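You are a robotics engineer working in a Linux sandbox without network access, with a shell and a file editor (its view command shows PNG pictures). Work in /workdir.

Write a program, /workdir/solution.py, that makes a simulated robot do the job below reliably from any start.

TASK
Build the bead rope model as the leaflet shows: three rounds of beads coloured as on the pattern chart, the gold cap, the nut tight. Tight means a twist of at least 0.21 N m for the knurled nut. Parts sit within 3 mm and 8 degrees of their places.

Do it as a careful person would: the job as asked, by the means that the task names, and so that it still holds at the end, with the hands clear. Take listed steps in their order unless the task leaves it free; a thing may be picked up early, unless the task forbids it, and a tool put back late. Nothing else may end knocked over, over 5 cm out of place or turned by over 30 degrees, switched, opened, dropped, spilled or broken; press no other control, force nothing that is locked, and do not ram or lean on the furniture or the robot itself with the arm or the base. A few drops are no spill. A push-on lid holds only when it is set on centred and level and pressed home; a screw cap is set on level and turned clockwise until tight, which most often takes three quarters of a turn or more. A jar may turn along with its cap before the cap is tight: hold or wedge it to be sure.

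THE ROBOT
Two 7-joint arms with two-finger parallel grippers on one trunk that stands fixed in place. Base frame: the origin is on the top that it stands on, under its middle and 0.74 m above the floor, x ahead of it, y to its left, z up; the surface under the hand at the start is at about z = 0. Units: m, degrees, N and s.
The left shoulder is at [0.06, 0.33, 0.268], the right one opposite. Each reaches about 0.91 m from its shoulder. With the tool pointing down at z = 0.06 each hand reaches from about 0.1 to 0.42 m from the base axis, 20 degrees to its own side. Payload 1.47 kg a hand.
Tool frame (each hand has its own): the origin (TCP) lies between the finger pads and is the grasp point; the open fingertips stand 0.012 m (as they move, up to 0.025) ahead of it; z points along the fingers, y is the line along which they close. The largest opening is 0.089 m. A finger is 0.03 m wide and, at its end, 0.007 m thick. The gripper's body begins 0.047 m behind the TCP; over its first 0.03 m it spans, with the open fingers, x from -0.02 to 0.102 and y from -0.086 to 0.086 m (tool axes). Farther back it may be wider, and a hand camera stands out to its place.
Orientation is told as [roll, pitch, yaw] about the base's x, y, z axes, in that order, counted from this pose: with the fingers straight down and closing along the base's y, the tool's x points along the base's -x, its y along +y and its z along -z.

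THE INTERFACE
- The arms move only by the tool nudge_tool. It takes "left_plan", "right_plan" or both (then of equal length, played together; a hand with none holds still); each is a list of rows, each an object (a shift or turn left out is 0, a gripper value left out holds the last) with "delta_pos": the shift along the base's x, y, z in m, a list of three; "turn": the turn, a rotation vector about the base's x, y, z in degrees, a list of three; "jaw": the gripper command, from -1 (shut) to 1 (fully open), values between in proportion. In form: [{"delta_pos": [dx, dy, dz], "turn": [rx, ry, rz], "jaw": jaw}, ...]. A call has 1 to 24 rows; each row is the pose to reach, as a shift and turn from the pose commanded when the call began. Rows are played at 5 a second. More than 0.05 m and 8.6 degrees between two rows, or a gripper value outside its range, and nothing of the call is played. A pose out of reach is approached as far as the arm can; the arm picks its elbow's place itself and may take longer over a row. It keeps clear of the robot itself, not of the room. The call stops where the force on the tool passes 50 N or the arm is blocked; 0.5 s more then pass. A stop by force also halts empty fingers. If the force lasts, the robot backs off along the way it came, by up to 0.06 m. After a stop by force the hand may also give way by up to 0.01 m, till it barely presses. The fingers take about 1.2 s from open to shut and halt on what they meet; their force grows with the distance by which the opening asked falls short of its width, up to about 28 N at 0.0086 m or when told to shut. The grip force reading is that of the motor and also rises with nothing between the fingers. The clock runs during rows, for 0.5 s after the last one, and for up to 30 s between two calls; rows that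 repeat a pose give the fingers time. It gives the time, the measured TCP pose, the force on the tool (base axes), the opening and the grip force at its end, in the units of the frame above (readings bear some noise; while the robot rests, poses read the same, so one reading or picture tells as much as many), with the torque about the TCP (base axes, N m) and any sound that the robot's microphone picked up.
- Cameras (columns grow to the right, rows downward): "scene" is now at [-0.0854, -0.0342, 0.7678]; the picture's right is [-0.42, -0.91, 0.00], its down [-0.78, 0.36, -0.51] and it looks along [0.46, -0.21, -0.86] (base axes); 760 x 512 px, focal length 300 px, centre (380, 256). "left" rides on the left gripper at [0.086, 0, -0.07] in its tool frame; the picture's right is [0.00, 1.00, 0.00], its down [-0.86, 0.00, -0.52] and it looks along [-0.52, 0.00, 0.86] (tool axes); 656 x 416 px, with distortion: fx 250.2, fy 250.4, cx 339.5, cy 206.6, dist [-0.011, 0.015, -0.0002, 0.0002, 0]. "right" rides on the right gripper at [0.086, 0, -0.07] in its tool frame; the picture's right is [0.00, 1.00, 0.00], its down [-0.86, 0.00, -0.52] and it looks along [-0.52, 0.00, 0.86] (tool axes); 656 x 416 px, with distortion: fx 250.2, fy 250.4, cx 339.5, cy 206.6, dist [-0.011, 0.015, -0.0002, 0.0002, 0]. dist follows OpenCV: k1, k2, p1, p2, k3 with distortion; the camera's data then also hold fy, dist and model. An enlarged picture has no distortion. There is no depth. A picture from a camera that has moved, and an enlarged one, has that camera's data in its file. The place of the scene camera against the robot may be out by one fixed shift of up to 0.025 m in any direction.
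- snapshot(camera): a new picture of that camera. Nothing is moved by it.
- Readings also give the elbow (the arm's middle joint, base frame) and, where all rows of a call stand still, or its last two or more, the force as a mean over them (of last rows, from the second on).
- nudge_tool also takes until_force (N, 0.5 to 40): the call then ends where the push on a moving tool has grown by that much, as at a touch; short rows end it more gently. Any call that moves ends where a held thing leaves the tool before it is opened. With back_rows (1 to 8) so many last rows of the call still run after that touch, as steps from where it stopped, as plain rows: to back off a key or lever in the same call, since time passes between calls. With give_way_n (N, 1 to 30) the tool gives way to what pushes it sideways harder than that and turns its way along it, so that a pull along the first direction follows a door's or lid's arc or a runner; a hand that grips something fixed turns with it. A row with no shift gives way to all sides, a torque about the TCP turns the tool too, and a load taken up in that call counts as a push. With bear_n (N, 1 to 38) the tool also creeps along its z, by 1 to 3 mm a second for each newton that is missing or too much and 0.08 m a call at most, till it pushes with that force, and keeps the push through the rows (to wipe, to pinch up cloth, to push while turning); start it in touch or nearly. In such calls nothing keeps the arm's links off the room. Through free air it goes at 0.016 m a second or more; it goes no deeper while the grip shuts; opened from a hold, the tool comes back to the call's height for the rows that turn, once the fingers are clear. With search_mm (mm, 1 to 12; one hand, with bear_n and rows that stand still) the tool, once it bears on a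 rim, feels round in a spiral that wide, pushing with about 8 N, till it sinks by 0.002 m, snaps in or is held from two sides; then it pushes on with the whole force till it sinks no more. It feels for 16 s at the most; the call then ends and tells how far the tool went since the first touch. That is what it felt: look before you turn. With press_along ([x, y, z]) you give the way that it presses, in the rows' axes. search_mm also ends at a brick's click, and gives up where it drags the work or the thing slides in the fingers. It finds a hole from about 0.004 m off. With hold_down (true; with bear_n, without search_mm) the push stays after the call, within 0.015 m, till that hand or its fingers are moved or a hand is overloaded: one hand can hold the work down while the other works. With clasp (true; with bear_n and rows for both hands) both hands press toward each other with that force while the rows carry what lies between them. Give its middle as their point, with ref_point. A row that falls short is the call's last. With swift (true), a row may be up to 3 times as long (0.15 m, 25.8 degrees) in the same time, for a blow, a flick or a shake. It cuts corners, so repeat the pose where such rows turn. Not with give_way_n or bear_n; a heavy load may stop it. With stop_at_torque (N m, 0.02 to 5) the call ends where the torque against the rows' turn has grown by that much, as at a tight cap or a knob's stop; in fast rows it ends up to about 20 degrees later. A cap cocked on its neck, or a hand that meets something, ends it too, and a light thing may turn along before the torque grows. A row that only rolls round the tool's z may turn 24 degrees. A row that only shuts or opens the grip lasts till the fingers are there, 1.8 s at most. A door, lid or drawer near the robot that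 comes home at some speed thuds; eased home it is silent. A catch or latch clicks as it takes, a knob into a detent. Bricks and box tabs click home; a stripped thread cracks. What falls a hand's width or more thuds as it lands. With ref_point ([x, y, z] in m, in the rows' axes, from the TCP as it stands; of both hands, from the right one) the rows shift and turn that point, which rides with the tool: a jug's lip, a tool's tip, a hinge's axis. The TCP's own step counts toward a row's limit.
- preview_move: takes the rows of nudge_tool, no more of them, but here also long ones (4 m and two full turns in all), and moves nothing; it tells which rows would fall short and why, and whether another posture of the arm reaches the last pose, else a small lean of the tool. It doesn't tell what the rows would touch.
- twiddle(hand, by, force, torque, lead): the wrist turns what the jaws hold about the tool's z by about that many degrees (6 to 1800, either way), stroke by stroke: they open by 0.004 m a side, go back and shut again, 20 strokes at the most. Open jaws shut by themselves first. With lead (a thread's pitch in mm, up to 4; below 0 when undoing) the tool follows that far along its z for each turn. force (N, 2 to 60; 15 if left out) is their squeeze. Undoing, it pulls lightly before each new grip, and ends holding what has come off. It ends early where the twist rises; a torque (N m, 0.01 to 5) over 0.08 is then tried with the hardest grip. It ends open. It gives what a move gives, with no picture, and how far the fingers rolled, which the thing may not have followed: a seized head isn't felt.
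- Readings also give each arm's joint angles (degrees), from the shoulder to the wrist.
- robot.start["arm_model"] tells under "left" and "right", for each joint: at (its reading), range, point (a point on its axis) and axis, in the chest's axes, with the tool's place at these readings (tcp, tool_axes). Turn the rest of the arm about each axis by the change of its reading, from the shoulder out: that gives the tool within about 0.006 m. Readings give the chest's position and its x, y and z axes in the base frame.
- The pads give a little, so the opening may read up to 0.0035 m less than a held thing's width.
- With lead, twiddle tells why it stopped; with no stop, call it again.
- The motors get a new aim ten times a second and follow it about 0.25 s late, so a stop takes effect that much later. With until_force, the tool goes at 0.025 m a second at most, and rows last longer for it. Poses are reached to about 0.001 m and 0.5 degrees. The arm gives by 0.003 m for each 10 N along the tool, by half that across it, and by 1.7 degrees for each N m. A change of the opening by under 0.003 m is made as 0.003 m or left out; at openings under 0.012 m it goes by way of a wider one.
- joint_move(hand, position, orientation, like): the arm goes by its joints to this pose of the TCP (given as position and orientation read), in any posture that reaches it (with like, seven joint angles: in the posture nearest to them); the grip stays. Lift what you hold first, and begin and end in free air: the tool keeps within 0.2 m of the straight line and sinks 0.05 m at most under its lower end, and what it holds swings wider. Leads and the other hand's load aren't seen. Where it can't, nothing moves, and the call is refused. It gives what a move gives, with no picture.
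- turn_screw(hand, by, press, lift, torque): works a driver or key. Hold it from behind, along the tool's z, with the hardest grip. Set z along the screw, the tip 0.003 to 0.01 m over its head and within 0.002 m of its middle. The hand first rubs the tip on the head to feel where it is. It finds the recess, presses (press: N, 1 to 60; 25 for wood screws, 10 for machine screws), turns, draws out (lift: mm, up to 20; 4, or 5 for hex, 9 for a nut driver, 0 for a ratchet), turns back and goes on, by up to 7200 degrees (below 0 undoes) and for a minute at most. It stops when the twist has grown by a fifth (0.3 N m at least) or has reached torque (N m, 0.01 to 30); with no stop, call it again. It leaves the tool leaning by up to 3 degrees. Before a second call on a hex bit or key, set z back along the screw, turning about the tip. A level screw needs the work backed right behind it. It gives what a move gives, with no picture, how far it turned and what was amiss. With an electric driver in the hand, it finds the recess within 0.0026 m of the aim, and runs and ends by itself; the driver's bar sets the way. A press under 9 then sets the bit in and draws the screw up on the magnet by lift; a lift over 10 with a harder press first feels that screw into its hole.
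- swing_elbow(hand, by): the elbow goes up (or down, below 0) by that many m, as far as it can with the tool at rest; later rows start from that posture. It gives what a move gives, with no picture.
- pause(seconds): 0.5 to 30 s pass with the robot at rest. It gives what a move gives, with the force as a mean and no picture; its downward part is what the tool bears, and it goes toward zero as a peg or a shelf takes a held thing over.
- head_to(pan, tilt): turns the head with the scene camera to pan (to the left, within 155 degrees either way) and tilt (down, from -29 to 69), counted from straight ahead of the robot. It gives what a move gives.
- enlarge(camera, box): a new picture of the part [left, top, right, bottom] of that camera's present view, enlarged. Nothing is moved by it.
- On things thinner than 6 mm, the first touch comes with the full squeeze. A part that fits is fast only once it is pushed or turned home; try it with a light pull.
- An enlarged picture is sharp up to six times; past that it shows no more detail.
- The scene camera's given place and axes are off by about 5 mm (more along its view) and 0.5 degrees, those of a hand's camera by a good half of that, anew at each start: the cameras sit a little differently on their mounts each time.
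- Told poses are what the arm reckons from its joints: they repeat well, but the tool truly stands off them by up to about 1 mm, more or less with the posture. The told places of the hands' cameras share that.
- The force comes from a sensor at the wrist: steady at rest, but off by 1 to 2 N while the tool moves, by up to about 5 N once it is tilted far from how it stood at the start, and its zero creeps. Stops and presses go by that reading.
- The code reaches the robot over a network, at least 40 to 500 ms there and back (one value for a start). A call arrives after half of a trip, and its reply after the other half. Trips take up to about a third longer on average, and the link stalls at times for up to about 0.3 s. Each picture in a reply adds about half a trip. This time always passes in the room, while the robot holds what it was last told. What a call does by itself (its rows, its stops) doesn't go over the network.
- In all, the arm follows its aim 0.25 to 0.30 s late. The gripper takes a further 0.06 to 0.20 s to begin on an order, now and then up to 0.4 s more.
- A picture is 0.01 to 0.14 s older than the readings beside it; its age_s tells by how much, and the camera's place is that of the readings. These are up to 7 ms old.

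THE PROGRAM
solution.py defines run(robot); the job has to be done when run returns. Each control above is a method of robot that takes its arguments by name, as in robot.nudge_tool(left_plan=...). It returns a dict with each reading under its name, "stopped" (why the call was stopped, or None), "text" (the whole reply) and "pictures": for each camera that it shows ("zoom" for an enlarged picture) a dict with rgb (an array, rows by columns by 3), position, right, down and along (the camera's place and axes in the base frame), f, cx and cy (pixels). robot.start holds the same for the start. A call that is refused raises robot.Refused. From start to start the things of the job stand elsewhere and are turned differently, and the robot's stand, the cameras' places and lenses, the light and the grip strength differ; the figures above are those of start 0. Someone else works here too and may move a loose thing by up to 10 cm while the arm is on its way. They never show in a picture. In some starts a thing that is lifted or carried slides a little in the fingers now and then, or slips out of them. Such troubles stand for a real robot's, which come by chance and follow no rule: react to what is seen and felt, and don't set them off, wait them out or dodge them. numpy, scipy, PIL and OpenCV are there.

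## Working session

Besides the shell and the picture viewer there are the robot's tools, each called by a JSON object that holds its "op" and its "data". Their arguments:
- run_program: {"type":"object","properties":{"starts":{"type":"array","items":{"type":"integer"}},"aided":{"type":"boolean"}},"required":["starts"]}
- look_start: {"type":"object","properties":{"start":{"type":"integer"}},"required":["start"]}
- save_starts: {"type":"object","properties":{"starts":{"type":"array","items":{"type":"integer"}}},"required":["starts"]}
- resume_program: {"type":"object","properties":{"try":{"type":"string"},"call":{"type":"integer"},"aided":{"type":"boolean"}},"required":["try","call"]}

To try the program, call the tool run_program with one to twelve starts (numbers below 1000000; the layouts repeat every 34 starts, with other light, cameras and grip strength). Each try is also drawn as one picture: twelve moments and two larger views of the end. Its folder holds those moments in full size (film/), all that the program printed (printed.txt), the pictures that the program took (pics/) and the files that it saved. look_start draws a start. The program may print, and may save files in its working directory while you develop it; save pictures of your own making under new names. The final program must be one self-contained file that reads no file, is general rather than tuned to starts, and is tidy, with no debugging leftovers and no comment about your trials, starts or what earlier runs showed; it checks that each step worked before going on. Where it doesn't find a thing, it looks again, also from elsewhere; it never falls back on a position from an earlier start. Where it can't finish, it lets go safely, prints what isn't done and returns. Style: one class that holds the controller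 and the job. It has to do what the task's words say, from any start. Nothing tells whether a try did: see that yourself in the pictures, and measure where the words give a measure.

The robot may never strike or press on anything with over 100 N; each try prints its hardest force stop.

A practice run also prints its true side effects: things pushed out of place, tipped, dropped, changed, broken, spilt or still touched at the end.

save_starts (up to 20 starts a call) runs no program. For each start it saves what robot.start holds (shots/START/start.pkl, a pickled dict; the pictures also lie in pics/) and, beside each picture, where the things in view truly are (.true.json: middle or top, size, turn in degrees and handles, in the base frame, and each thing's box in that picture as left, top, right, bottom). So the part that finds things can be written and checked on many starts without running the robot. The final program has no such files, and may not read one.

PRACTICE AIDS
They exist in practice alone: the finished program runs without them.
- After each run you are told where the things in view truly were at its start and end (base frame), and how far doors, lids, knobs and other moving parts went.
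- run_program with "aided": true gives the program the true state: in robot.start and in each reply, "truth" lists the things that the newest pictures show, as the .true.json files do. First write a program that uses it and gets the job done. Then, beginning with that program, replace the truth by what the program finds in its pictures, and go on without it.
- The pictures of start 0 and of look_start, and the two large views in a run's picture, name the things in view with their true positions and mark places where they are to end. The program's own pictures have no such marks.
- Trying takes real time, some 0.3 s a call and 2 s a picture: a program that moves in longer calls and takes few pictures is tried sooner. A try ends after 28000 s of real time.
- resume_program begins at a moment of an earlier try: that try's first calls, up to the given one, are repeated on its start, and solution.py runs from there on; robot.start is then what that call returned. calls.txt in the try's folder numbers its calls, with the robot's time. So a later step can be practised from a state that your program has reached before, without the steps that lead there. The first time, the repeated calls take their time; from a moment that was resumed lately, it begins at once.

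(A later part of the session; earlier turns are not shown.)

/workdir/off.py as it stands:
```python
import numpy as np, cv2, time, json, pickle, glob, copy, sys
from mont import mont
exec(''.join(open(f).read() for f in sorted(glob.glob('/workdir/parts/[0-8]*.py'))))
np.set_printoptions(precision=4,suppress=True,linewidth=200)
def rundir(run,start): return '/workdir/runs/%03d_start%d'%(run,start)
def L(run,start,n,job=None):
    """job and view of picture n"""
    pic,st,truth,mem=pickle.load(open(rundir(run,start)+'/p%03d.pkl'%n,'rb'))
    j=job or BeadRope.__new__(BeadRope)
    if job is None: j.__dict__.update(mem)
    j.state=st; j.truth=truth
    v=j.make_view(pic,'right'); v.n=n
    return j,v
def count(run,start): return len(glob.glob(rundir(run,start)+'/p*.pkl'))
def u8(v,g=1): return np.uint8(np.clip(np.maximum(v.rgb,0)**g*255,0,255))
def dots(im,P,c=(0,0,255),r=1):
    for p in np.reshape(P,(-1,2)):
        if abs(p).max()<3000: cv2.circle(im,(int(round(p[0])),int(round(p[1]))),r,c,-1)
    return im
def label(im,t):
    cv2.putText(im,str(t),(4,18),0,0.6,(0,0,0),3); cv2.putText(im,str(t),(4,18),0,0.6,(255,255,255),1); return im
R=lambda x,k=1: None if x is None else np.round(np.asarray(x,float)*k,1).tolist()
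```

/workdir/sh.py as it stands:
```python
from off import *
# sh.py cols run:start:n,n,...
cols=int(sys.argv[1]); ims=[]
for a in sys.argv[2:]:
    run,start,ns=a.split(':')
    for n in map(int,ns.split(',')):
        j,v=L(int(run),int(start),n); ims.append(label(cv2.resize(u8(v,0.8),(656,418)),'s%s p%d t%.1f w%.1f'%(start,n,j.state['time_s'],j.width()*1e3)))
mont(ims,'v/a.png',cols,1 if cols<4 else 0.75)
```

{"op": "run_program", "data": {"starts": [3,13,17], "aided": true}}

```text
start 3: the program ran to its end; ended at 1613 s after 1002 calls; force stops 0; side effects: rm bead18 is still touched; picture: runs/011_start3/film.png
truly, at the start (base frame, m): pin stand middle [0.391, -0.193, 0.068], turned -130.0 degrees; pink model bead middle [0.536, -0.608, 0.011], turned 179.0 degrees; yellow model bead middle [0.344, -0.311, 0.011], turned -127.0 degrees; teal model bead middle [0.467, -0.464, 0.011], turned -17.0 degrees; pink model bead middle [0.214, -0.154, 0.011], turned 135.0 degrees; yellow model bead middle [0.168, -0.223, 0.011], turned 157.0 degrees; teal model bead middle [0.497, -0.293, 0.011], turned -131.0 degrees; teal model bead middle [0.384, -0.572, 0.011], turned 64.0 degrees; pink model bead middle [0.647, -0.491, 0.011], turned -167.0 degrees; yellow model bead middle [0.435, -0.321, 0.011], turned -172.0 degrees; teal model bead middle [0.193, -0.339, 0.011], turned 119.0 degrees; pink model bead middle [0.271, -0.098, 0.011], turned 20.0 degrees; yellow model bead middle [0.477, -0.382, 0.011], turned -143.0 degrees; yellow model bead middle [0.396, -0.432, 0.011], turned 160.0 degrees; teal model bead middle [0.206, 0.024, 0.011], turned -131.0 degrees; pink model bead middle [0.555, -0.453, 0.011], turned 66.0 degrees
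truly, at the end (base frame, m): pin stand middle [0.391, -0.193, 0.068], turned -130.0 degrees; pink model bead middle [0.536, -0.608, 0.011], turned 179.0 degrees; yellow model bead middle [0.358, -0.187, 0.037], turned 42.0 degrees; teal model bead middle [0.412, -0.167, 0.059], turned 29.0 degrees; pink model bead middle [0.379, -0.162, 0.037], turned 124.0 degrees; yellow model bead middle [0.168, -0.223, 0.011], turned 157.0 degrees; teal model bead middle [0.413, -0.168, 0.037], turned -100.0 degrees; teal model bead middle [0.384, -0.572, 0.011], turned 64.0 degrees; pink model bead middle [0.647, -0.491, 0.011], turned -167.0 degrees; yellow model bead middle [0.424, -0.199, 0.037], turned -142.0 degrees; teal model bead middle [0.193, -0.339, 0.011], turned 119.0 degrees; pink model bead middle [0.402, -0.224, 0.037], turned 4.0 degrees; yellow model bead middle [0.412, -0.167, 0.081], turned -106.0 degrees; yellow model bead middle [0.412, -0.167, 0.103], turned -146.0 degrees; teal model bead middle [0.402, -0.224, 0.059], turned -176.0 degrees; pink model bead middle [0.359, -0.188, 0.059], turned -100.0 degrees
row's line, as far along as the tool got
1573.6 c976 p292 lower (1, [82.0, 105.3], [0.1, -0.2, -0.8])
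1578.4 c980 p293 fit_held [0.84, [-4.8, 0.0, 18.4], [-0.2, 0.1]]
1578.4 c980 p293 fit_stand [391.0, -194.0, -69.6]
1589.2 c987 p294 fit_held [0.95, [-4.5, 0.1, 18.1], [-0.5, 0.0]]
1589.2 c987 p294 fit_stand [391.2, -193.8, -69.6]
1593.0 REPLY nudge_tool stopped in row 3 (right hand): the force on the tool changed by as much as was asked; the commanded pose now lies on the row's line, as far along as the tool got | right_position: [0.4291, -0.2005, 0.1342] / right_orientation: [0.0, -0.6, 170.7] / right_wrist_force: [-0.1, -0.2, -0.8] / right_ft_torque: [-0.03, 0.0, 0.0] / right_gripper_width: 0.0268 / right_finger_force: 26.4 / right joints allow a turn about the tool's z of: [140.0, -210.0] / stopped in row 3 (right hand): the force on the tool changed by as much as was asked; the commanded pose now lies on the row's line, as far along as the tool got
1593.0 c989 p294 lower (1, [82.0, 104.9], [-0.1, -0.2, -0.8])
1597.8 c993 p295 fit_held [0.88, [-4.8, 0.0, 18.4], [-0.2, 0.1]]
1597.8 c993 p295 fit_stand [391.4, -194.0, -69.5]
1607.3 c999 p296 fit_held [0.86, [-4.4, -0.0, 18.1], [-0.5, 0.2]]
1607.3 c999 p296 fit_stand [390.9, -193.9, -69.5]
1610.8 REPLY nudge_tool stopped in row 3 (right hand): the force on the tool changed by as much as was asked; the commanded pose now lies on the row's line, as far along as the tool got | right_position: [0.428, -0.2002, 0.1352] / right_orientation: [0.0, -0.6, 170.2] / right_wrist_force: [0.2, 0.2, -0.7] / right_ft_torque: [-0.06, 0.0, 0.0] / right_gripper_width: 0.0268 / right_finger_force: 26.6 / right joints allow a turn about the tool's z of: [140.0, -210.0] / stopped in row 3 (right hand): the force on the tool changed by as much as was asked; the commanded pose now lies on the row's line, as far along as the tool got
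1610.8 c1001 p296 lower (1, [82.0, 105.9], [0.2, 0.2, -0.7])
Traceback (most recent call last):
  File "solution.py", line 1319, in run
    job.build()
    ~~~~~~~~~^^
  File "solution.py", line 1245, in build
    self.add(self.plan[level][pin], pin, lambda: self.thread_bead(pin), lambda: self.filled[pin] > level)
    ~~~~~~~~^^^^^^^^^^^^^^^^^^^^^^^^^^^^^^^^^^^^^^^^^^^^^^^^^^^^^^^^^^^^^^^^^^^^^^^^^^^^^^^^^^^^^^^^^^^^^
  File "solution.py", line 1239, in add
    raise RuntimeError(f"a {kind} part couldn't be put on")
RuntimeError: a pink part couldn't be put on
1612.4 END calls 1002 [2, 1, 2, 1, 2, 1]

start 13: the program ran to its end; ended at 631 s after 580 calls; force stops 0; side effects: none; picture: runs/011_start13/film.png
truly, at the start (base frame, m): pin stand middle [0.358, -0.162, 0.068], turned 35.0 degrees; pink model bead middle [0.406, -0.327, 0.011], turned 111.0 degrees; yellow model bead middle [0.208, -0.268, 0.011], turned 36.0 degrees; teal model bead middle [0.508, -0.334, 0.011], turned 19.0 degrees; pink model bead middle [0.152, 0.009, 0.011], turned -56.0 degrees; yellow model bead middle [0.099, -0.156, 0.011], turned -45.0 degrees; teal model bead middle [0.618, -0.408, 0.011], turned -112.0 degrees; teal model bead middle [0.5, -0.405, 0.011], turned -53.0 degrees; pink model bead middle [0.561, -0.179, 0.011], turned -26.0 degrees; yellow model bead middle [0.384, -0.012, 0.011], turned 7.0 degrees; teal model bead middle [0.179, -0.166, 0.011], turned 124.0 degrees; pink model bead middle [0.422, -0.446, 0.011], turned -3.0 degrees; yellow model bead middle [0.487, -0.206, 0.011], turned 37.0 degrees; yellow model bead middle [0.561, -0.5, 0.011], turned -154.0 degrees; teal model bead middle [0.252, 0.132, 0.011], turned -126.0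 degrees; pink model bead middle [0.123, -0.099, 0.011], turned -102.0 degrees
truly, at the end (base frame, m): pin stand middle [0.358, -0.162, 0.068], turned 35.0 degrees; pink model bead middle [0.388, -0.175, 0.037], turned 133.0 degrees; yellow model bead middle [0.208, -0.268, 0.011], turned 36.0 degrees; teal model bead middle [0.354, -0.128, 0.037], turned 65.0 degrees; pink model bead middle [0.331, -0.181, 0.059], turned -98.0 degrees; yellow model bead middle [0.387, -0.175, 0.081], turned 63.0 degrees; teal model bead middle [0.328, -0.148, 0.059], turned -69.0 degrees; teal model bead middle [0.387, -0.175, 0.059], turned -8.0 degrees; pink model bead middle [0.328, -0.148, 0.037], turned -18.0 degrees; yellow model bead middle [0.385, -0.143, 0.037], turned 41.0 degrees; teal model bead middle [0.331, -0.181, 0.081], turned -57.0 degrees; pink model bead middle [0.355, -0.129, 0.081], turned 50.0 degrees; yellow model bead middle [0.331, -0.181, 0.037], turned 47.0 degrees; yellow model bead middle [0.36, -0.195, 0.059], turned 106.0 degrees; teal model bead middle [0.361, -0.194, 0.037], turned 154.0 degrees; pink model bead middle [0.384, -0.141, 0.059], turned -122.0 degrees

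Trying the teal part again: no teal part was found within reach
 618.2 c553 p121 recover (5, [357.5, -160.8, -24.3])
 618.2 c554 p121 in_reach ([93.5, 19.9, -10.0], 230.1)
 618.2 c554 p121 plan_grip NONE
Trying the teal part again: no teal part was found within reach
 619.5 c556 p122 recover (5, [357.5, -160.8, -24.3])
 619.5 c557 p122 in_reach ([93.5, 19.9, -10.0], 230.1)
 619.5 c557 p122 plan_grip NONE
Trying the teal part again: no teal part was found within reach
 620.9 c559 p123 recover (5, [357.5, -160.8, -24.3])
 620.9 c560 p123 in_reach ([93.5, 19.9, -10.0], 230.1)
 620.9 c560 p123 plan_grip NONE
Trying the teal part again: no teal part was found within reach
 622.3 c562 p124 recover (5, [357.5, -160.8, -24.3])
 622.3 c563 p124 in_reach ([93.5, 19.9, -10.0], 230.1)
 622.3 c563 p124 plan_grip NONE
Trying the teal part again: no teal part was found within reach
 623.7 c565 p125 recover (5, [357.5, -160.8, -24.3])
 623.7 c566 p125 in_reach ([93.5, 19.9, -10.0], 230.1)
 623.7 c566 p125 plan_grip NONE
Trying the teal part again: no teal part was found within reach
 625.1 c568 p126 recover (5, [357.5, -160.8, -24.3])
 625.1 c569 p126 in_reach ([93.5, 19.9, -10.0], 230.1)
 625.1 c569 p126 plan_grip NONE
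Trying the teal part again: no teal part was found within reach
 626.5 c571 p127 recover (5, [357.5, -160.8, -24.3])
 626.5 c572 p127 in_reach ([93.5, 19.9, -10.0], 230.1)
 626.5 c572 p127 plan_grip NONE
Trying the teal part again: no teal part was found within reach
 627.9 c574 p128 recover (5, [357.5, -160.8, -24.3])
 627.9 c575 p128 in_reach ([93.5, 19.9, -10.0], 230.1)
 627.9 c575 p128 plan_grip NONE
Trying the teal part again: no teal part was found within reach
 629.3 c577 p129 recover (5, [357.5, -160.8, -24.3])
 629.3 c578 p129 in_reach ([93.5, 19.9, -10.0], 230.1)
 629.3 c578 p129 plan_grip NONE
Trying the teal part again: no teal part was found within reach
 630.6 c580 p130 recover (5, [357.5, -160.8, -24.3])
Traceback (most recent call last):
  File "solution.py", line 1319, in run
    job.build()
    ~~~~~~~~~^^
  File "solution.py", line 1245, in build
    self.add(self.plan[level][pin], pin, lambda: self.thread_bead(pin), lambda: self.filled[pin] > level)
    ~~~~~~~~^^^^^^^^^^^^^^^^^^^^^^^^^^^^^^^^^^^^^^^^^^^^^^^^^^^^^^^^^^^^^^^^^^^^^^^^^^^^^^^^^^^^^^^^^^^^^
  File "solution.py", line 1239, in add
    raise RuntimeError(f"a {kind} part couldn't be put on")
RuntimeError: a teal part couldn't be put on
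 630.6 END calls 580 [3, 2, 3, 2, 3, 2]

start 17: the program ran to its end; ended at 800 s after 559 calls; force stops 0; side effects: none; picture: runs/011_start17/film.png
truly, at the start (base frame, m): pin stand middle [0.517, -0.187, 0.068], turned 55.0 degrees; pink model bead middle [0.39, -0.258, 0.011], turned 65.0 degrees; yellow model bead middle [0.593, -0.437, 0.011], turned -55.0 degrees; teal model bead middle [0.735, -0.539, 0.011], turned -36.0 degrees; pink model bead middle [0.235, -0.292, 0.011], turned -5.0 degrees; yellow model bead middle [0.434, -0.091, 0.011], turned 164.0 degrees; teal model bead middle [0.638, -0.358, 0.011], turned 81.0 degrees; teal model bead middle [0.517, -0.581, 0.011], turned -133.0 degrees; pink model bead middle [0.402, -0.374, 0.011], turned 91.0 degrees; yellow model bead middle [0.139, -0.004, 0.011], turned 104.0 degrees; teal model bead middle [0.158, -0.33, 0.011], turned 30.0 degrees; pink model bead middle [0.168, -0.184, 0.011], turned 142.0 degrees; yellow model bead middle [0.462, -0.404, 0.011], turned -79.0 degrees; yellow model bead middle [0.629, -0.495, 0.011], turned 121.0 degrees; teal model bead middle [0.205, -0.141, 0.011], turned -69.0 degrees; pink model bead middle [0.311, -0.156, 0.011], turned 2.0 degrees
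truly, at the end (base frame, m): pin stand middle [0.517, -0.187, 0.068], turned 55.0 degrees; pink model bead middle [0.531, -0.218, 0.037], turned 88.0 degrees; yellow model bead middle [0.537, -0.16, 0.059], turned -26.0 degrees; teal model bead middle [0.485, -0.183, 0.081], turned 104.0 degrees; pink model bead middle [0.536, -0.16, 0.081], turned -176.0 degrees; yellow model bead middle [0.484, -0.184, 0.037], turned 153.0 degrees; teal model bead middle [0.532, -0.217, 0.059], turned 102.0 degrees; teal model bead middle [0.503, -0.157, 0.059], turned -83.0 degrees; pink model bead middle [0.485, -0.183, 0.059], turned 109.0 degrees; yellow model bead middle [0.139, -0.004, 0.011], turned 104.0 degrees; teal model bead middle [0.158, -0.33, 0.011], turned 30.0 degrees; pink model bead middle [0.168, -0.184, 0.011], turned 142.0 degrees; yellow model bead middle [0.55, -0.19, 0.037], turned -61.0 degrees; yellow model bead middle [0.53, -0.217, 0.081], turned 164.0 degrees; teal model bead middle [0.498, -0.214, 0.037], turned -95.0 degrees; pink model bead middle [0.504, -0.156, 0.037], turned 12.0 degrees
each
 779.8 c529 p115 recover (5, [516.6, -186.5, -65.2])
 779.8 c530 p115 in_reach ([-0.9, 170.5, -30.0], 103.6)
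 779.8 c531 p115 in_reach ([0.7, 198.9, -30.0], 103.4)
 779.8 c532 p115 in_reach ([-2.4, 142.0, -30.0], 102.5)
 779.8 c532 p115 plan_grip NONE
Trying the teal part again: no teal part was found within reach
 783.0 c534 p116 recover (5, [516.6, -186.5, -65.2])
 783.0 c535 p116 in_reach ([-0.9, 170.5, -30.0], 103.6)
 783.0 c536 p116 in_reach ([0.7, 198.9, -30.0], 103.4)
 783.0 c537 p116 in_reach ([-2.4, 142.0, -30.0], 102.5)
 783.0 c537 p116 plan_grip NONE
Trying the teal part again: no teal part was found within reach
 786.3 c539 p117 recover (5, [516.6, -186.5, -65.2])
 786.3 c540 p117 in_reach ([-0.9, 170.5, -30.0], 103.6)
 786.3 c541 p117 in_reach ([0.7, 198.9, -30.0], 103.4)
 786.3 c542 p117 in_reach ([-2.4, 142.0, -30.0], 102.5)
 786.3 c542 p117 plan_grip NONE
Trying the teal part again: no teal part was found within reach
 789.4 c544 p118 recover (5, [516.6, -186.5, -65.2])
 789.4 c545 p118 in_reach ([-0.9, 170.5, -30.0], 103.6)
 789.4 c546 p118 in_reach ([0.7, 198.9, -30.0], 103.4)
 789.4 c547 p118 in_reach ([-2.4, 142.0, -30.0], 102.5)
 789.4 c547 p118 plan_grip NONE
Trying the teal part again: no teal part was found within reach
 792.5 c549 p119 recover (5, [516.6, -186.5, -65.2])
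 792.5 c550 p119 in_reach ([-0.9, 170.5, -30.0], 103.6)
 792.5 c551 p119 in_reach ([0.7, 198.9, -30.0], 103.4)
 792.5 c552 p119 in_reach ([-2.4, 142.0, -30.0], 102.5)
 792.5 c552 p119 plan_grip NONE
Trying the teal part again: no teal part was found within reach
 795.8 c554 p120 recover (5, [516.6, -186.5, -65.2])
 795.8 c555 p120 in_reach ([-0.9, 170.5, -30.0], 103.6)
 795.8 c556 p120 in_reach ([0.7, 198.9, -30.0], 103.4)
 795.8 c557 p120 in_reach ([-2.4, 142.0, -30.0], 102.5)
 795.8 c557 p120 plan_grip NONE
Trying the teal part again: no teal part was found within reach
 799.2 c559 p121 recover (5, [516.6, -186.5, -65.2])
Traceback (most recent call last):
  File "solution.py", line 1319, in run
    job.build()
    ~~~~~~~~~^^
  File "solution.py", line 1245, in build
    self.add(self.plan[level][pin], pin, lambda: self.thread_bead(pin), lambda: self.filled[pin] > level)
    ~~~~~~~~^^^^^^^^^^^^^^^^^^^^^^^^^^^^^^^^^^^^^^^^^^^^^^^^^^^^^^^^^^^^^^^^^^^^^^^^^^^^^^^^^^^^^^^^^^^^^
  File "solution.py", line 1239, in add
    raise RuntimeError(f"a {kind} part couldn't be put on")
RuntimeError: a teal part couldn't be put on
 799.2 END calls 559 [3, 2, 3, 2, 3, 2]
```

```bash
cd /workdir; for s in 3 13 17; do echo == $s; grep -E "is_seated|calibrate|put_down|look_round|measure_stand|survey" runs/011_start$s/printed.txt | sed 's/np.float64//g;s/array//g' | cut -c1-150 | head -22; done
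```

```text
== 3
  50.3 c29 p14 calibrate ([-0.3, 1.6, 3.6], [0.5, 0.1, -0.4], ([ 0.3914, -0.1936, -9.7151]))
  56.6 c32 p15 look_round (20, [391.4, -193.6, -69.7])
  56.6 c32 p15 survey (['pytpyt', 'tpytpy', 'ytpytp'], ([  0.3914,  -0.1936, -69.7151]), {'chart': ([  0.6941,  -0.2758, -52.1227]), 'leaflet': ([  0.
 104.2 c61 p21 is_seated (np.True_, 0, 0, (0.8461538461538461, ([ 0.3315, -0.1828, -0.5117]), (0.9375)))
 150.9 c91 p27 is_seated (np.False_, 2, 0, (0.823076923076923, ([ 0.0224, -0.4286, -0.4301]), (0.125)))
 217.9 c130 p45 look_round (18, [391.9, -194.3, -69.5])
 267.2 c160 p51 is_seated (np.True_, 2, 0, (0.46153846153846156, ([1.1386, 0.498 , 0.7182]), (0.6875)))
 335.0 c199 p69 look_round (17, [391.7, -193.9, -69.6])
 394.0 c243 p75 is_seated (np.True_, 4, 0, (0.8076923076923077, ([-0.9352,  0.6427, -0.6635]), (0.875)))
 459.0 c282 p93 look_round (16, [391.5, -193.0, -69.8])
 503.8 c310 p99 is_seated (np.True_, 1, 0, (0.8538461538461538, ([ 1.3148, -0.0742, -0.1772]), (0.875)))
 570.8 c349 p117 look_round (15, [391.2, -193.8, -69.7])
 615.9 c377 p123 is_seated (np.True_, 3, 0, (0.8, ([-0.8813,  0.2269, -0.0158]), (0.9375)))
 681.2 c416 p141 look_round (14, [392.0, -193.4, -69.7])
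 731.5 c447 p147 is_seated (np.True_, 5, 0, (0.823076923076923, ([-0.0073, -0.0446, -0.126 ]), (0.875)))
 797.1 c486 p165 look_round (13, [390.9, -193.1, -69.8])
 842.2 c513 p171 is_seated (np.True_, 0, 1, (0.7384615384615385, ([ 0.0951, -0.1743, -0.6921]), (0.9375)))
 909.0 c552 p189 look_round (12, [390.9, -193.5, -69.6])
 959.5 c583 p195 is_seated (False, 2, 1, (0.36153846153846153, ([0.2469, 0.4626, 0.1632]), (1.0)))
1026.9 c622 p213 look_round (11, [391.7, -193.8, -69.6])
1079.3 c654 p219 is_seated (np.True_, 2, 1, (0.5307692307692308, ([ 0.554 ,  0.8502, -0.2039]), (1.0)))
1146.5 c693 p237 look_round (10, [391.6, -194.0, -69.7])
== 13
  37.9 c29 p14 calibrate ([-3.3, -0.6, 0.8], [0.3, 0.2, -0.4], ([  0.3575,  -0.1613, -24.2591]))
  43.0 c32 p15 look_round (20, [357.5, -161.3, -24.3])
  43.0 c32 p15 survey (['pytpyt', 'tpytpy', 'ytpytp'], ([  0.3575,  -0.1613, -24.2591]), {'chart': ([  0.7094,  -0.2499, -43.3509]), 'leaflet': ([  0.
  78.6 c60 p21 is_seated (np.True_, 0, 0, (0.8153846153846154, ([ 0.8449, -0.6949, -0.1872]), (0.9375)))
 112.0 c90 p27 is_seated (np.True_, 2, 0, (0.8153846153846154, ([-0.0098,  0.7037, -0.5769]), (0.875)))
 150.6 c121 p33 is_seated (np.True_, 4, 0, (0.9, ([ 0.2772, -0.5253,  0.1464]), (0.9375)))
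 184.9 c149 p39 is_seated (np.True_, 1, 0, (0.8538461538461538, ([1.1185, 0.1628, 0.3223]), (0.875)))
 232.1 c193 p51 is_seated (np.True_, 3, 0, (0.8692307692307693, ([-0.289 ,  0.1181,  0.195 ]), (0.9375)))
 270.1 c233 p57 is_seated (np.True_, 5, 0, (0.7692307692307693, ([ 0.5135, -1.1465,  0.1191]), (0.875)))
 304.8 c266 p63 is_seated (np.True_, 0, 1, (0.7153846153846154, ([-0.6245, -0.2998, -0.7148]), (0.9375)))
 342.4 c297 p69 is_seated (np.True_, 2, 1, (0.7307692307692307, ([-0.041 ,  1.7353,  0.0282]), (0.875)))
 381.5 c331 p75 is_seated (np.True_, 4, 1, (0.6846153846153846, ([ 0.2554, -0.7723, -0.0896]), (0.875)))
 420.1 c363 p81 is_seated (np.True_, 1, 1, (0.7769230769230769, ([ 0.2791,  1.2805, -0.7169]), (0.6875)))
 454.5 c395 p87 is_seated (np.True_, 3, 1, (0.676923076923077, ([ 0.4075,  0.398 , -0.1918]), (0.9375)))
 491.4 c425 p93 is_seated (np.True_, 5, 1, (0.7769230769230769, ([-0.4202, -1.3826, -0.0176]), (0.875)))
 525.9 c456 p99 is_seated (np.True_, 0, 2, (0.7522935779816514, ([-0.8788,  0.3552, -1.833 ]), (0.8125)))
 557.9 c481 p105 is_seated (np.True_, 2, 2, (0.8153846153846154, ([ 0.032 ,  0.2924, -0.3497]), (1.0)))
 608.3 c532 p114 is_seated (np.True_, 4, 2, (0.7923076923076923, ([-0.1099, -0.411 , -0.7645]), (1.0)))
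== 17
  48.2 c29 p14 calibrate ([-0.8, -0.4, 4.5], [0.4, 0.3, -0.1], ([ 0.5173, -0.1865, -5.2786]))
  54.9 c32 p15 look_round (20, [517.3, -186.5, -65.3])
  54.9 c32 p15 survey (['pytpyt', 'tpytpy', 'ytpytp'], ([  0.5173,  -0.1865, -65.2786]), {'chart': ([  0.7592,  -0.3846, -50.2504]), 'leaflet': ([  0.
 100.2 c60 p21 is_seated (np.True_, 0, 0, (0.7923076923076923, ([ 0.3129, -1.0959, -0.4777]), (0.9375)))
 144.5 c88 p27 is_seated (np.True_, 2, 0, (0.8307692307692308, ([ 0.4207,  1.013 , -1.2873]), (0.4375)))
 190.7 c119 p33 is_seated (np.True_, 4, 0, (0.7846153846153846, ([-0.8001,  0.4353, -0.4867]), (0.875)))
 241.0 c153 p39 is_seated (np.True_, 1, 0, (0.8923076923076924, ([ 0.6316, -0.1017, -0.0928]), (0.9375)))
 285.0 c181 p45 is_seated (np.True_, 3, 0, (0.7692307692307693, ([ 0.2488,  0.9168, -0.0785]), (0.9375)))
 334.9 c213 p51 is_seated (np.True_, 5, 0, (0.8076923076923077, ([-0.047 , -0.8068, -0.3788]), (0.875)))
 376.7 c241 p57 is_seated (np.True_, 0, 1, (0.6923076923076923, ([ 0.8191, -0.454 , -0.5946]), (0.875)))
 423.6 c272 p63 is_seated (np.True_, 2, 1, (0.7923076923076923, ([ 0.2805,  0.4502, -0.2349]), (0.875)))
 465.7 c300 p69 is_seated (np.True_, 4, 1, (0.6692307692307692, ([-0.0642,  0.6182, -0.0564]), (0.875)))
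 511.9 c329 p75 is_seated (np.True_, 1, 1, (0.7615384615384615, ([-0.1784,  0.448 , -0.5418]), (0.875)))
 559.8 c359 p81 is_seated (np.True_, 3, 1, (0.6846153846153846, ([-0.8248,  0.3607, -0.9287]), (0.875)))
 608.1 c389 p87 is_seated (np.True_, 5, 1, (0.7538461538461538, ([-1.0134, -0.7159, -0.3514]), (0.875)))
 650.8 c417 p93 is_seated (np.True_, 0, 2, (0.8538461538461538, ([-0.4112, -1.0858, -0.8059]), (1.0)))
 699.6 c449 p99 is_seated (np.True_, 2, 2, (0.7254901960784313, ([-0.9758, -0.246 , -1.3784]), (0.6875)))
 747.8 c479 p105 is_seated (np.True_, 4, 2, (0.7692307692307693, ([ 0.167 ,  0.8145, -0.9227]), (1.0)))
```

```bash
cd /workdir && grep -vE "REPLY|is_seated|fit_stand" runs/011_start13/printed.txt | sed 's/np.float64//g;s/array//g' | cut -c1-150 | head -100
```

```text
  37.9 c29 p14 calibrate ([-3.3, -0.6, 0.8], [0.3, 0.2, -0.4], ([  0.3575,  -0.1613, -24.2591]))
  43.0 c32 p15 look_round (20, [357.5, -161.3, -24.3])
  43.0 c32 p15 survey (['pytpyt', 'tpytpy', 'ytpytp'], ([  0.3575,  -0.1613, -24.2591]), {'chart': ([  0.7094,  -0.2499, -43.3509]), 'leaflet': ([  0.
  43.0 c33 p15 plan_grip ('pink', [406.0, -328.3], [120.7, 0.0], [0.39, 0.19, 0.09], (-0.005))
  52.1 c39 p18 fit_resting (0.72, [-0.5, 0.8], [0.0, 0.0, 1.0])
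  58.3 c43 p18 take (0.0283, [-4.8, -0.0, 17.9])
  62.0 c46 p19 fit_held [0.85, [-5.2, 0.1, 18.0], [-0.1, -0.3], 'true', [-4.4, -0.3, 18.1], 1]
  71.1 c54 p20 fit_held [0.86, [-5.1, 0.1, 18.0], [-0.1, -0.4], 'true', [-3.9, -0.2, 18.0], 0]
  74.8 c56 p20 lower (0, [82.0, 81.9], [0.3, 0.1, 0.0])
  78.6 c61 p21 in_reach ([55.2, 238.8, 0.0], 203.6)
  78.6 c62 p21 in_reach ([54.7, 209.3, 0.0], 205.4)
  78.6 c63 p21 plan_grip ('teal', [509.5, -332.0], [239.5, 0.0], [0.19, 0.19, 0.09], (-0.005))
  85.2 c69 p24 fit_resting (0.77, [0.3, 0.1], [-0.0, -0.0, 1.0])
  91.1 c73 p24 take (0.0289, [-5.0, -0.0, 18.4])
  95.4 c76 p25 fit_held [0.95, [-5.0, 0.1, 18.3], [-0.2, 0.2], 'true', [-3.8, 0.2, 19.0], 0]
 101.4 c81 p26 fit_held [0.91, [-5.0, 0.1, 18.3], [-0.1, 0.1], 'true', [-3.5, 0.2, 18.4], 0]
 108.2 c86 p26 lower (2, [82.0, 82.1], [0.6, -0.8, -0.1])
 112.0 c91 p27 plan_grip ('yellow', [485.2, -204.7], [20.2, 0.0], [0.19, 0.19, 0.09], (-0.005))
 122.7 c98 p30 fit_resting (0.75, [-0.1, 0.7], [0.0, 0.0, 1.0])
 128.7 c102 p30 take (0.0289, [-5.0, -0.0, 18.2])
 132.3 c105 p31 fit_held [0.87, [-5.1, 0.1, 18.3], [-0.5, 0.1], 'true', [-4.6, -0.0, 18.6], 0]
 141.5 c113 p32 fit_held [0.88, [-4.5, 0.1, 17.9], [-0.9, 0.3], 'true', [-4.0, 0.3, 18.9], 0]
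 146.8 c117 p32 lower (4, [88.0, 87.7], [0.4, 0.1, 0.3])
 150.6 c122 p33 plan_grip ('yellow', [382.4, -12.2], [140.4, 0.0], [0.19, 0.19, 0.09], (-0.005))
 158.2 c128 p36 fit_resting (0.73, [-0.8, -0.1], [0.0, -0.0, 1.0])
 164.3 c132 p36 take (0.0289, [-5.1, 0.0, 18.3])
 167.8 c135 p37 fit_held [0.89, [-4.9, 0.1, 18.4], [0.0, -0.6], 'true', [-4.2, 0.2, 18.3], 1]
 173.8 c140 p38 fit_held [0.84, [-4.2, 0.0, 17.9], [-0.4, -0.6], 'true', [-3.9, -0.4, 18.6], 1]
 180.6 c145 p38 lower (1, [82.0, 81.3], [0.4, -0.2, 0.0])
 184.9 c150 p39 plan_grip ('pink', [560.3, -179.5], [299.5, 0.0], [0.19, 0.19, 0.09], (-0.005))
 191.9 c156 p42 fit_resting (0.74, [-1.0, 1.6], [0.5, -0.9, -0.0])
 191.9 c156 p42 take (0.0439, None)
 191.9 c157 p42 plan_grip ('pink', [560.6, -177.7], [281.5, -15.0], [0.19, 0.19, 0.09], (-0.005))
 197.7 c163 p45 fit_resting (0.8, [-0.1, -0.6], [-0.0, -0.0, 1.0])
 197.7 c163 p45 take (0.0439, None)
 197.7 c164 p45 plan_grip ('pink', [561.5, -179.2], [299.5, 0.0], [0.19, 0.19, 0.09], (-0.005))
 203.2 c170 p48 fit_resting (0.77, [-0.1, 0.0], [0.0, -0.0, 1.0])
 209.4 c174 p48 take (0.0268, [-5.1, -0.0, 18.6])
 213.4 c177 p49 fit_held [0.86, [-5.3, 0.1, 18.6], [0.2, -0.2], 'true', [-4.4, -0.5, 18.8], 1]
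 221.5 c184 p50 fit_held [0.85, [-4.7, 0.0, 18.2], [-0.1, -0.2], 'true', [-4.7, -0.6, 18.4], 0]
 228.3 c189 p50 lower (3, [82.0, 82.4], [0.2, -0.1, 0.2])
 232.1 c194 p51 in_reach ([52.8, 61.2, 0.0], 198.6)
 232.1 c195 p51 in_reach ([53.3, 30.7, 0.0], 196.7)
 232.1 c196 p51 in_reach ([52.6, 91.4, 0.0], 201.1)
 232.1 c197 p51 in_reach ([-10.2, 60.6, 0.0], 443.9)
 232.1 c198 p51 in_reach ([52.8, 121.2, 0.0], 203.6)
 232.1 c199 p51 in_reach ([67.1, 60.5, 0.0], 496.8)
 232.1 c200 p51 in_reach ([-10.0, 30.3, 0.0], 442.1)
 232.1 c201 p51 in_reach ([-10.3, 90.6, 0.0], 446.4)
 232.1 c202 p51 in_reach ([67.3, 30.3, 0.0], 494.9)
 232.1 c203 p51 in_reach ([53.3, 150.7, 0.0], 205.4)
 232.1 c204 p51 in_reach ([-8.4, 60.4, 0.0], 562.3)
 232.1 c205 p51 plan_grip ('teal', [250.1, 131.7], [90.6, 0.0], [0.19, 0.19, 0.09], (-0.005))
 242.7 c212 p54 fit_resting (0.81, [-0.4, -0.4], [-0.0, 0.0, 1.0])
 248.6 c216 p54 take (0.0279, [-4.7, -0.0, 17.8])
 253.5 c219 p55 fit_held [0.89, [-5.1, 0.1, 17.9], [-0.2, 0.0], 'true', [-3.6, -0.2, 17.9], 0]
 262.6 c227 p56 fit_held [0.93, [-4.6, 0.0, 17.6], [-0.5, 0.4], 'true', [-3.6, -0.4, 18.2], 0]
 266.4 c229 p56 lower (5, [82.0, 81.7], [0.3, 0.3, 0.2])
 270.1 c234 p57 in_reach ([52.7, 111.3, 0.0], 202.8)
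 270.1 c235 p57 in_reach ([53.1, 140.9, 0.0], 204.9)
 270.1 c236 p57 in_reach ([52.6, 81.4, 0.0], 200.3)
 270.1 c237 p57 in_reach ([53.8, 170.2, 0.0], 206.0)
 270.1 c238 p57 plan_grip ('teal', [500.1, -404.8], [120.6, 0.0], [0.19, 0.19, 0.09], (-0.005))
 276.3 c244 p60 fit_resting (0.72, [-0.5, 0.6], [0.0, 0.0, 1.0])
 282.9 c248 p60 take (0.0268, [-5.3, 0.0, 18.3])
 287.1 c251 p61 fit_held [0.9, [-5.3, 0.1, 18.5], [-0.6, -0.6], 'true', [-4.0, 0.2, 18.6], 1]
 296.3 c259 p62 fit_held [0.93, [-5.0, 0.0, 18.3], [-0.6, -0.6], 'true', [-4.1, 0.3, 18.6], 1]
 301.0 c262 p62 lower (0, [82.0, 81.2], [0.2, 0.1, 0.1])
 304.8 c267 p63 plan_grip ('yellow', [241.4, 21.1], [239.4, 0.0], [0.19, 0.19, 0.09], (-0.005))
 312.6 c273 p66 fit_resting (0.7, [-0.0, 0.3], [-0.0, -0.0, 1.0])
 318.6 c277 p66 take (0.0268, [-5.3, 0.0, 17.9])
 322.5 c280 p67 fit_held [0.86, [-7.1, 0.1, 17.9], [-0.3, 0.4]]
 331.6 c288 p68 fit_held [0.86, [-6.3, 0.1, 17.4], [-0.6, 0.6]]
 338.4 c293 p68 lower (2, [82.0, 82.0], [0.4, 0.1, 0.1])
 342.4 c298 p69 in_reach ([31.8, 30.3, 0.0], 496.4)
 342.4 c299 p69 in_reach ([74.2, 20.4, 0.0], 232.0)
 342.4 c300 p69 plan_grip ('pink', [151.7, 7.6], [20.3, 0.0], [0.19, 0.19, 0.09], (-0.005))
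 351.9 c307 p72 fit_resting (0.75, [-0.1, -0.1], [-0.0, 0.0, 1.0])
 357.9 c311 p72 take (0.0268, [-5.0, 0.0, 18.0])
 362.2 c314 p73 fit_held [0.92, [-7.3, 0.1, 18.2], [-0.1, -0.5], 'true', [-6.3, 0.1, 18.5], 0]
 371.3 c322 p74 fit_held [0.9, [-6.5, 0.1, 17.7], [-0.5, -0.5], 'true', [-5.7, -0.2, 18.0], 0]
 377.7 c327 p74 lower (4, [87.0, 87.1], [0.4, 0.0, 0.1])
 381.5 c332 p75 in_reach ([74.7, 180.0, 0.0], 243.1)
 381.5 c333 p75 plan_grip ('pink', [122.9, -100.4], [150.6, 0.0], [0.19, 0.19, 0.09], (-0.005))
 390.7 c340 p78 fit_resting (0.76, [-0.2, 0.1], [-0.0, -0.0, 1.0])
 397.1 c344 p78 take (0.0283, [-5.5, -0.0, 17.7])
 401.4 c347 p79 fit_held [0.91, [-5.7, 0.1, 17.7], [-0.1, 0.1], 'true', [-4.7, 0.5, 18.2], 0]
 410.5 c355 p80 fit_held [0.87, [-5.2, 0.1, 17.3], [-0.5, 0.1], 'true', [-4.8, 0.8, 17.7], 0]
 416.3 c359 p80 lower (1, [82.0, 81.7], [0.4, 0.1, 0.0])
 420.1 c364 p81 in_reach ([55.0, 298.8, 0.0], 199.2)
 420.1 c365 p81 in_reach ([55.2, 268.6, 0.0], 201.7)
 420.1 c366 p81 in_reach ([54.5, 329.3, 0.0], 197.3)
 420.1 c367 p81 in_reach ([55.0, 238.8, 0.0], 204.2)
 420.1 c368 p81 in_reach ([54.4, 209.3, 0.0], 206.0)
 420.1 c369 p81 plan_grip ('teal', [619.9, -406.0], [299.6, 0.0], [0.19, 0.19, 0.09], (-0.005))
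 427.0 c375 p84 fit_resting (0.82, [0.2, -0.0], [-0.0, -0.0, 1.0])
 433.2 c379 p84 take (0.0289, [-4.9, 0.0, 18.2])
 438.5 c382 p85 fit_held [0.82, [-5.2, 0.1, 18.2], [-0.4, 0.2], 'true', [-4.4, 0.4, 18.8], 0]
 444.5 c387 p86 fit_held [0.9, [-4.7, 0.1, 17.8], [-0.7, -0.0], 'true', [-4.4, 0.4, 18.4], 0]
 450.3 c391 p86 lower (3, [82.0, 82.5], [0.5, 0.3, 0.2])
```

```bash
cd /workdir && rm -f v/a.png && python3 sh.py 3 11:3:27,195,219 11:17:27 11:13:42,114
```

```text
(no output)
```

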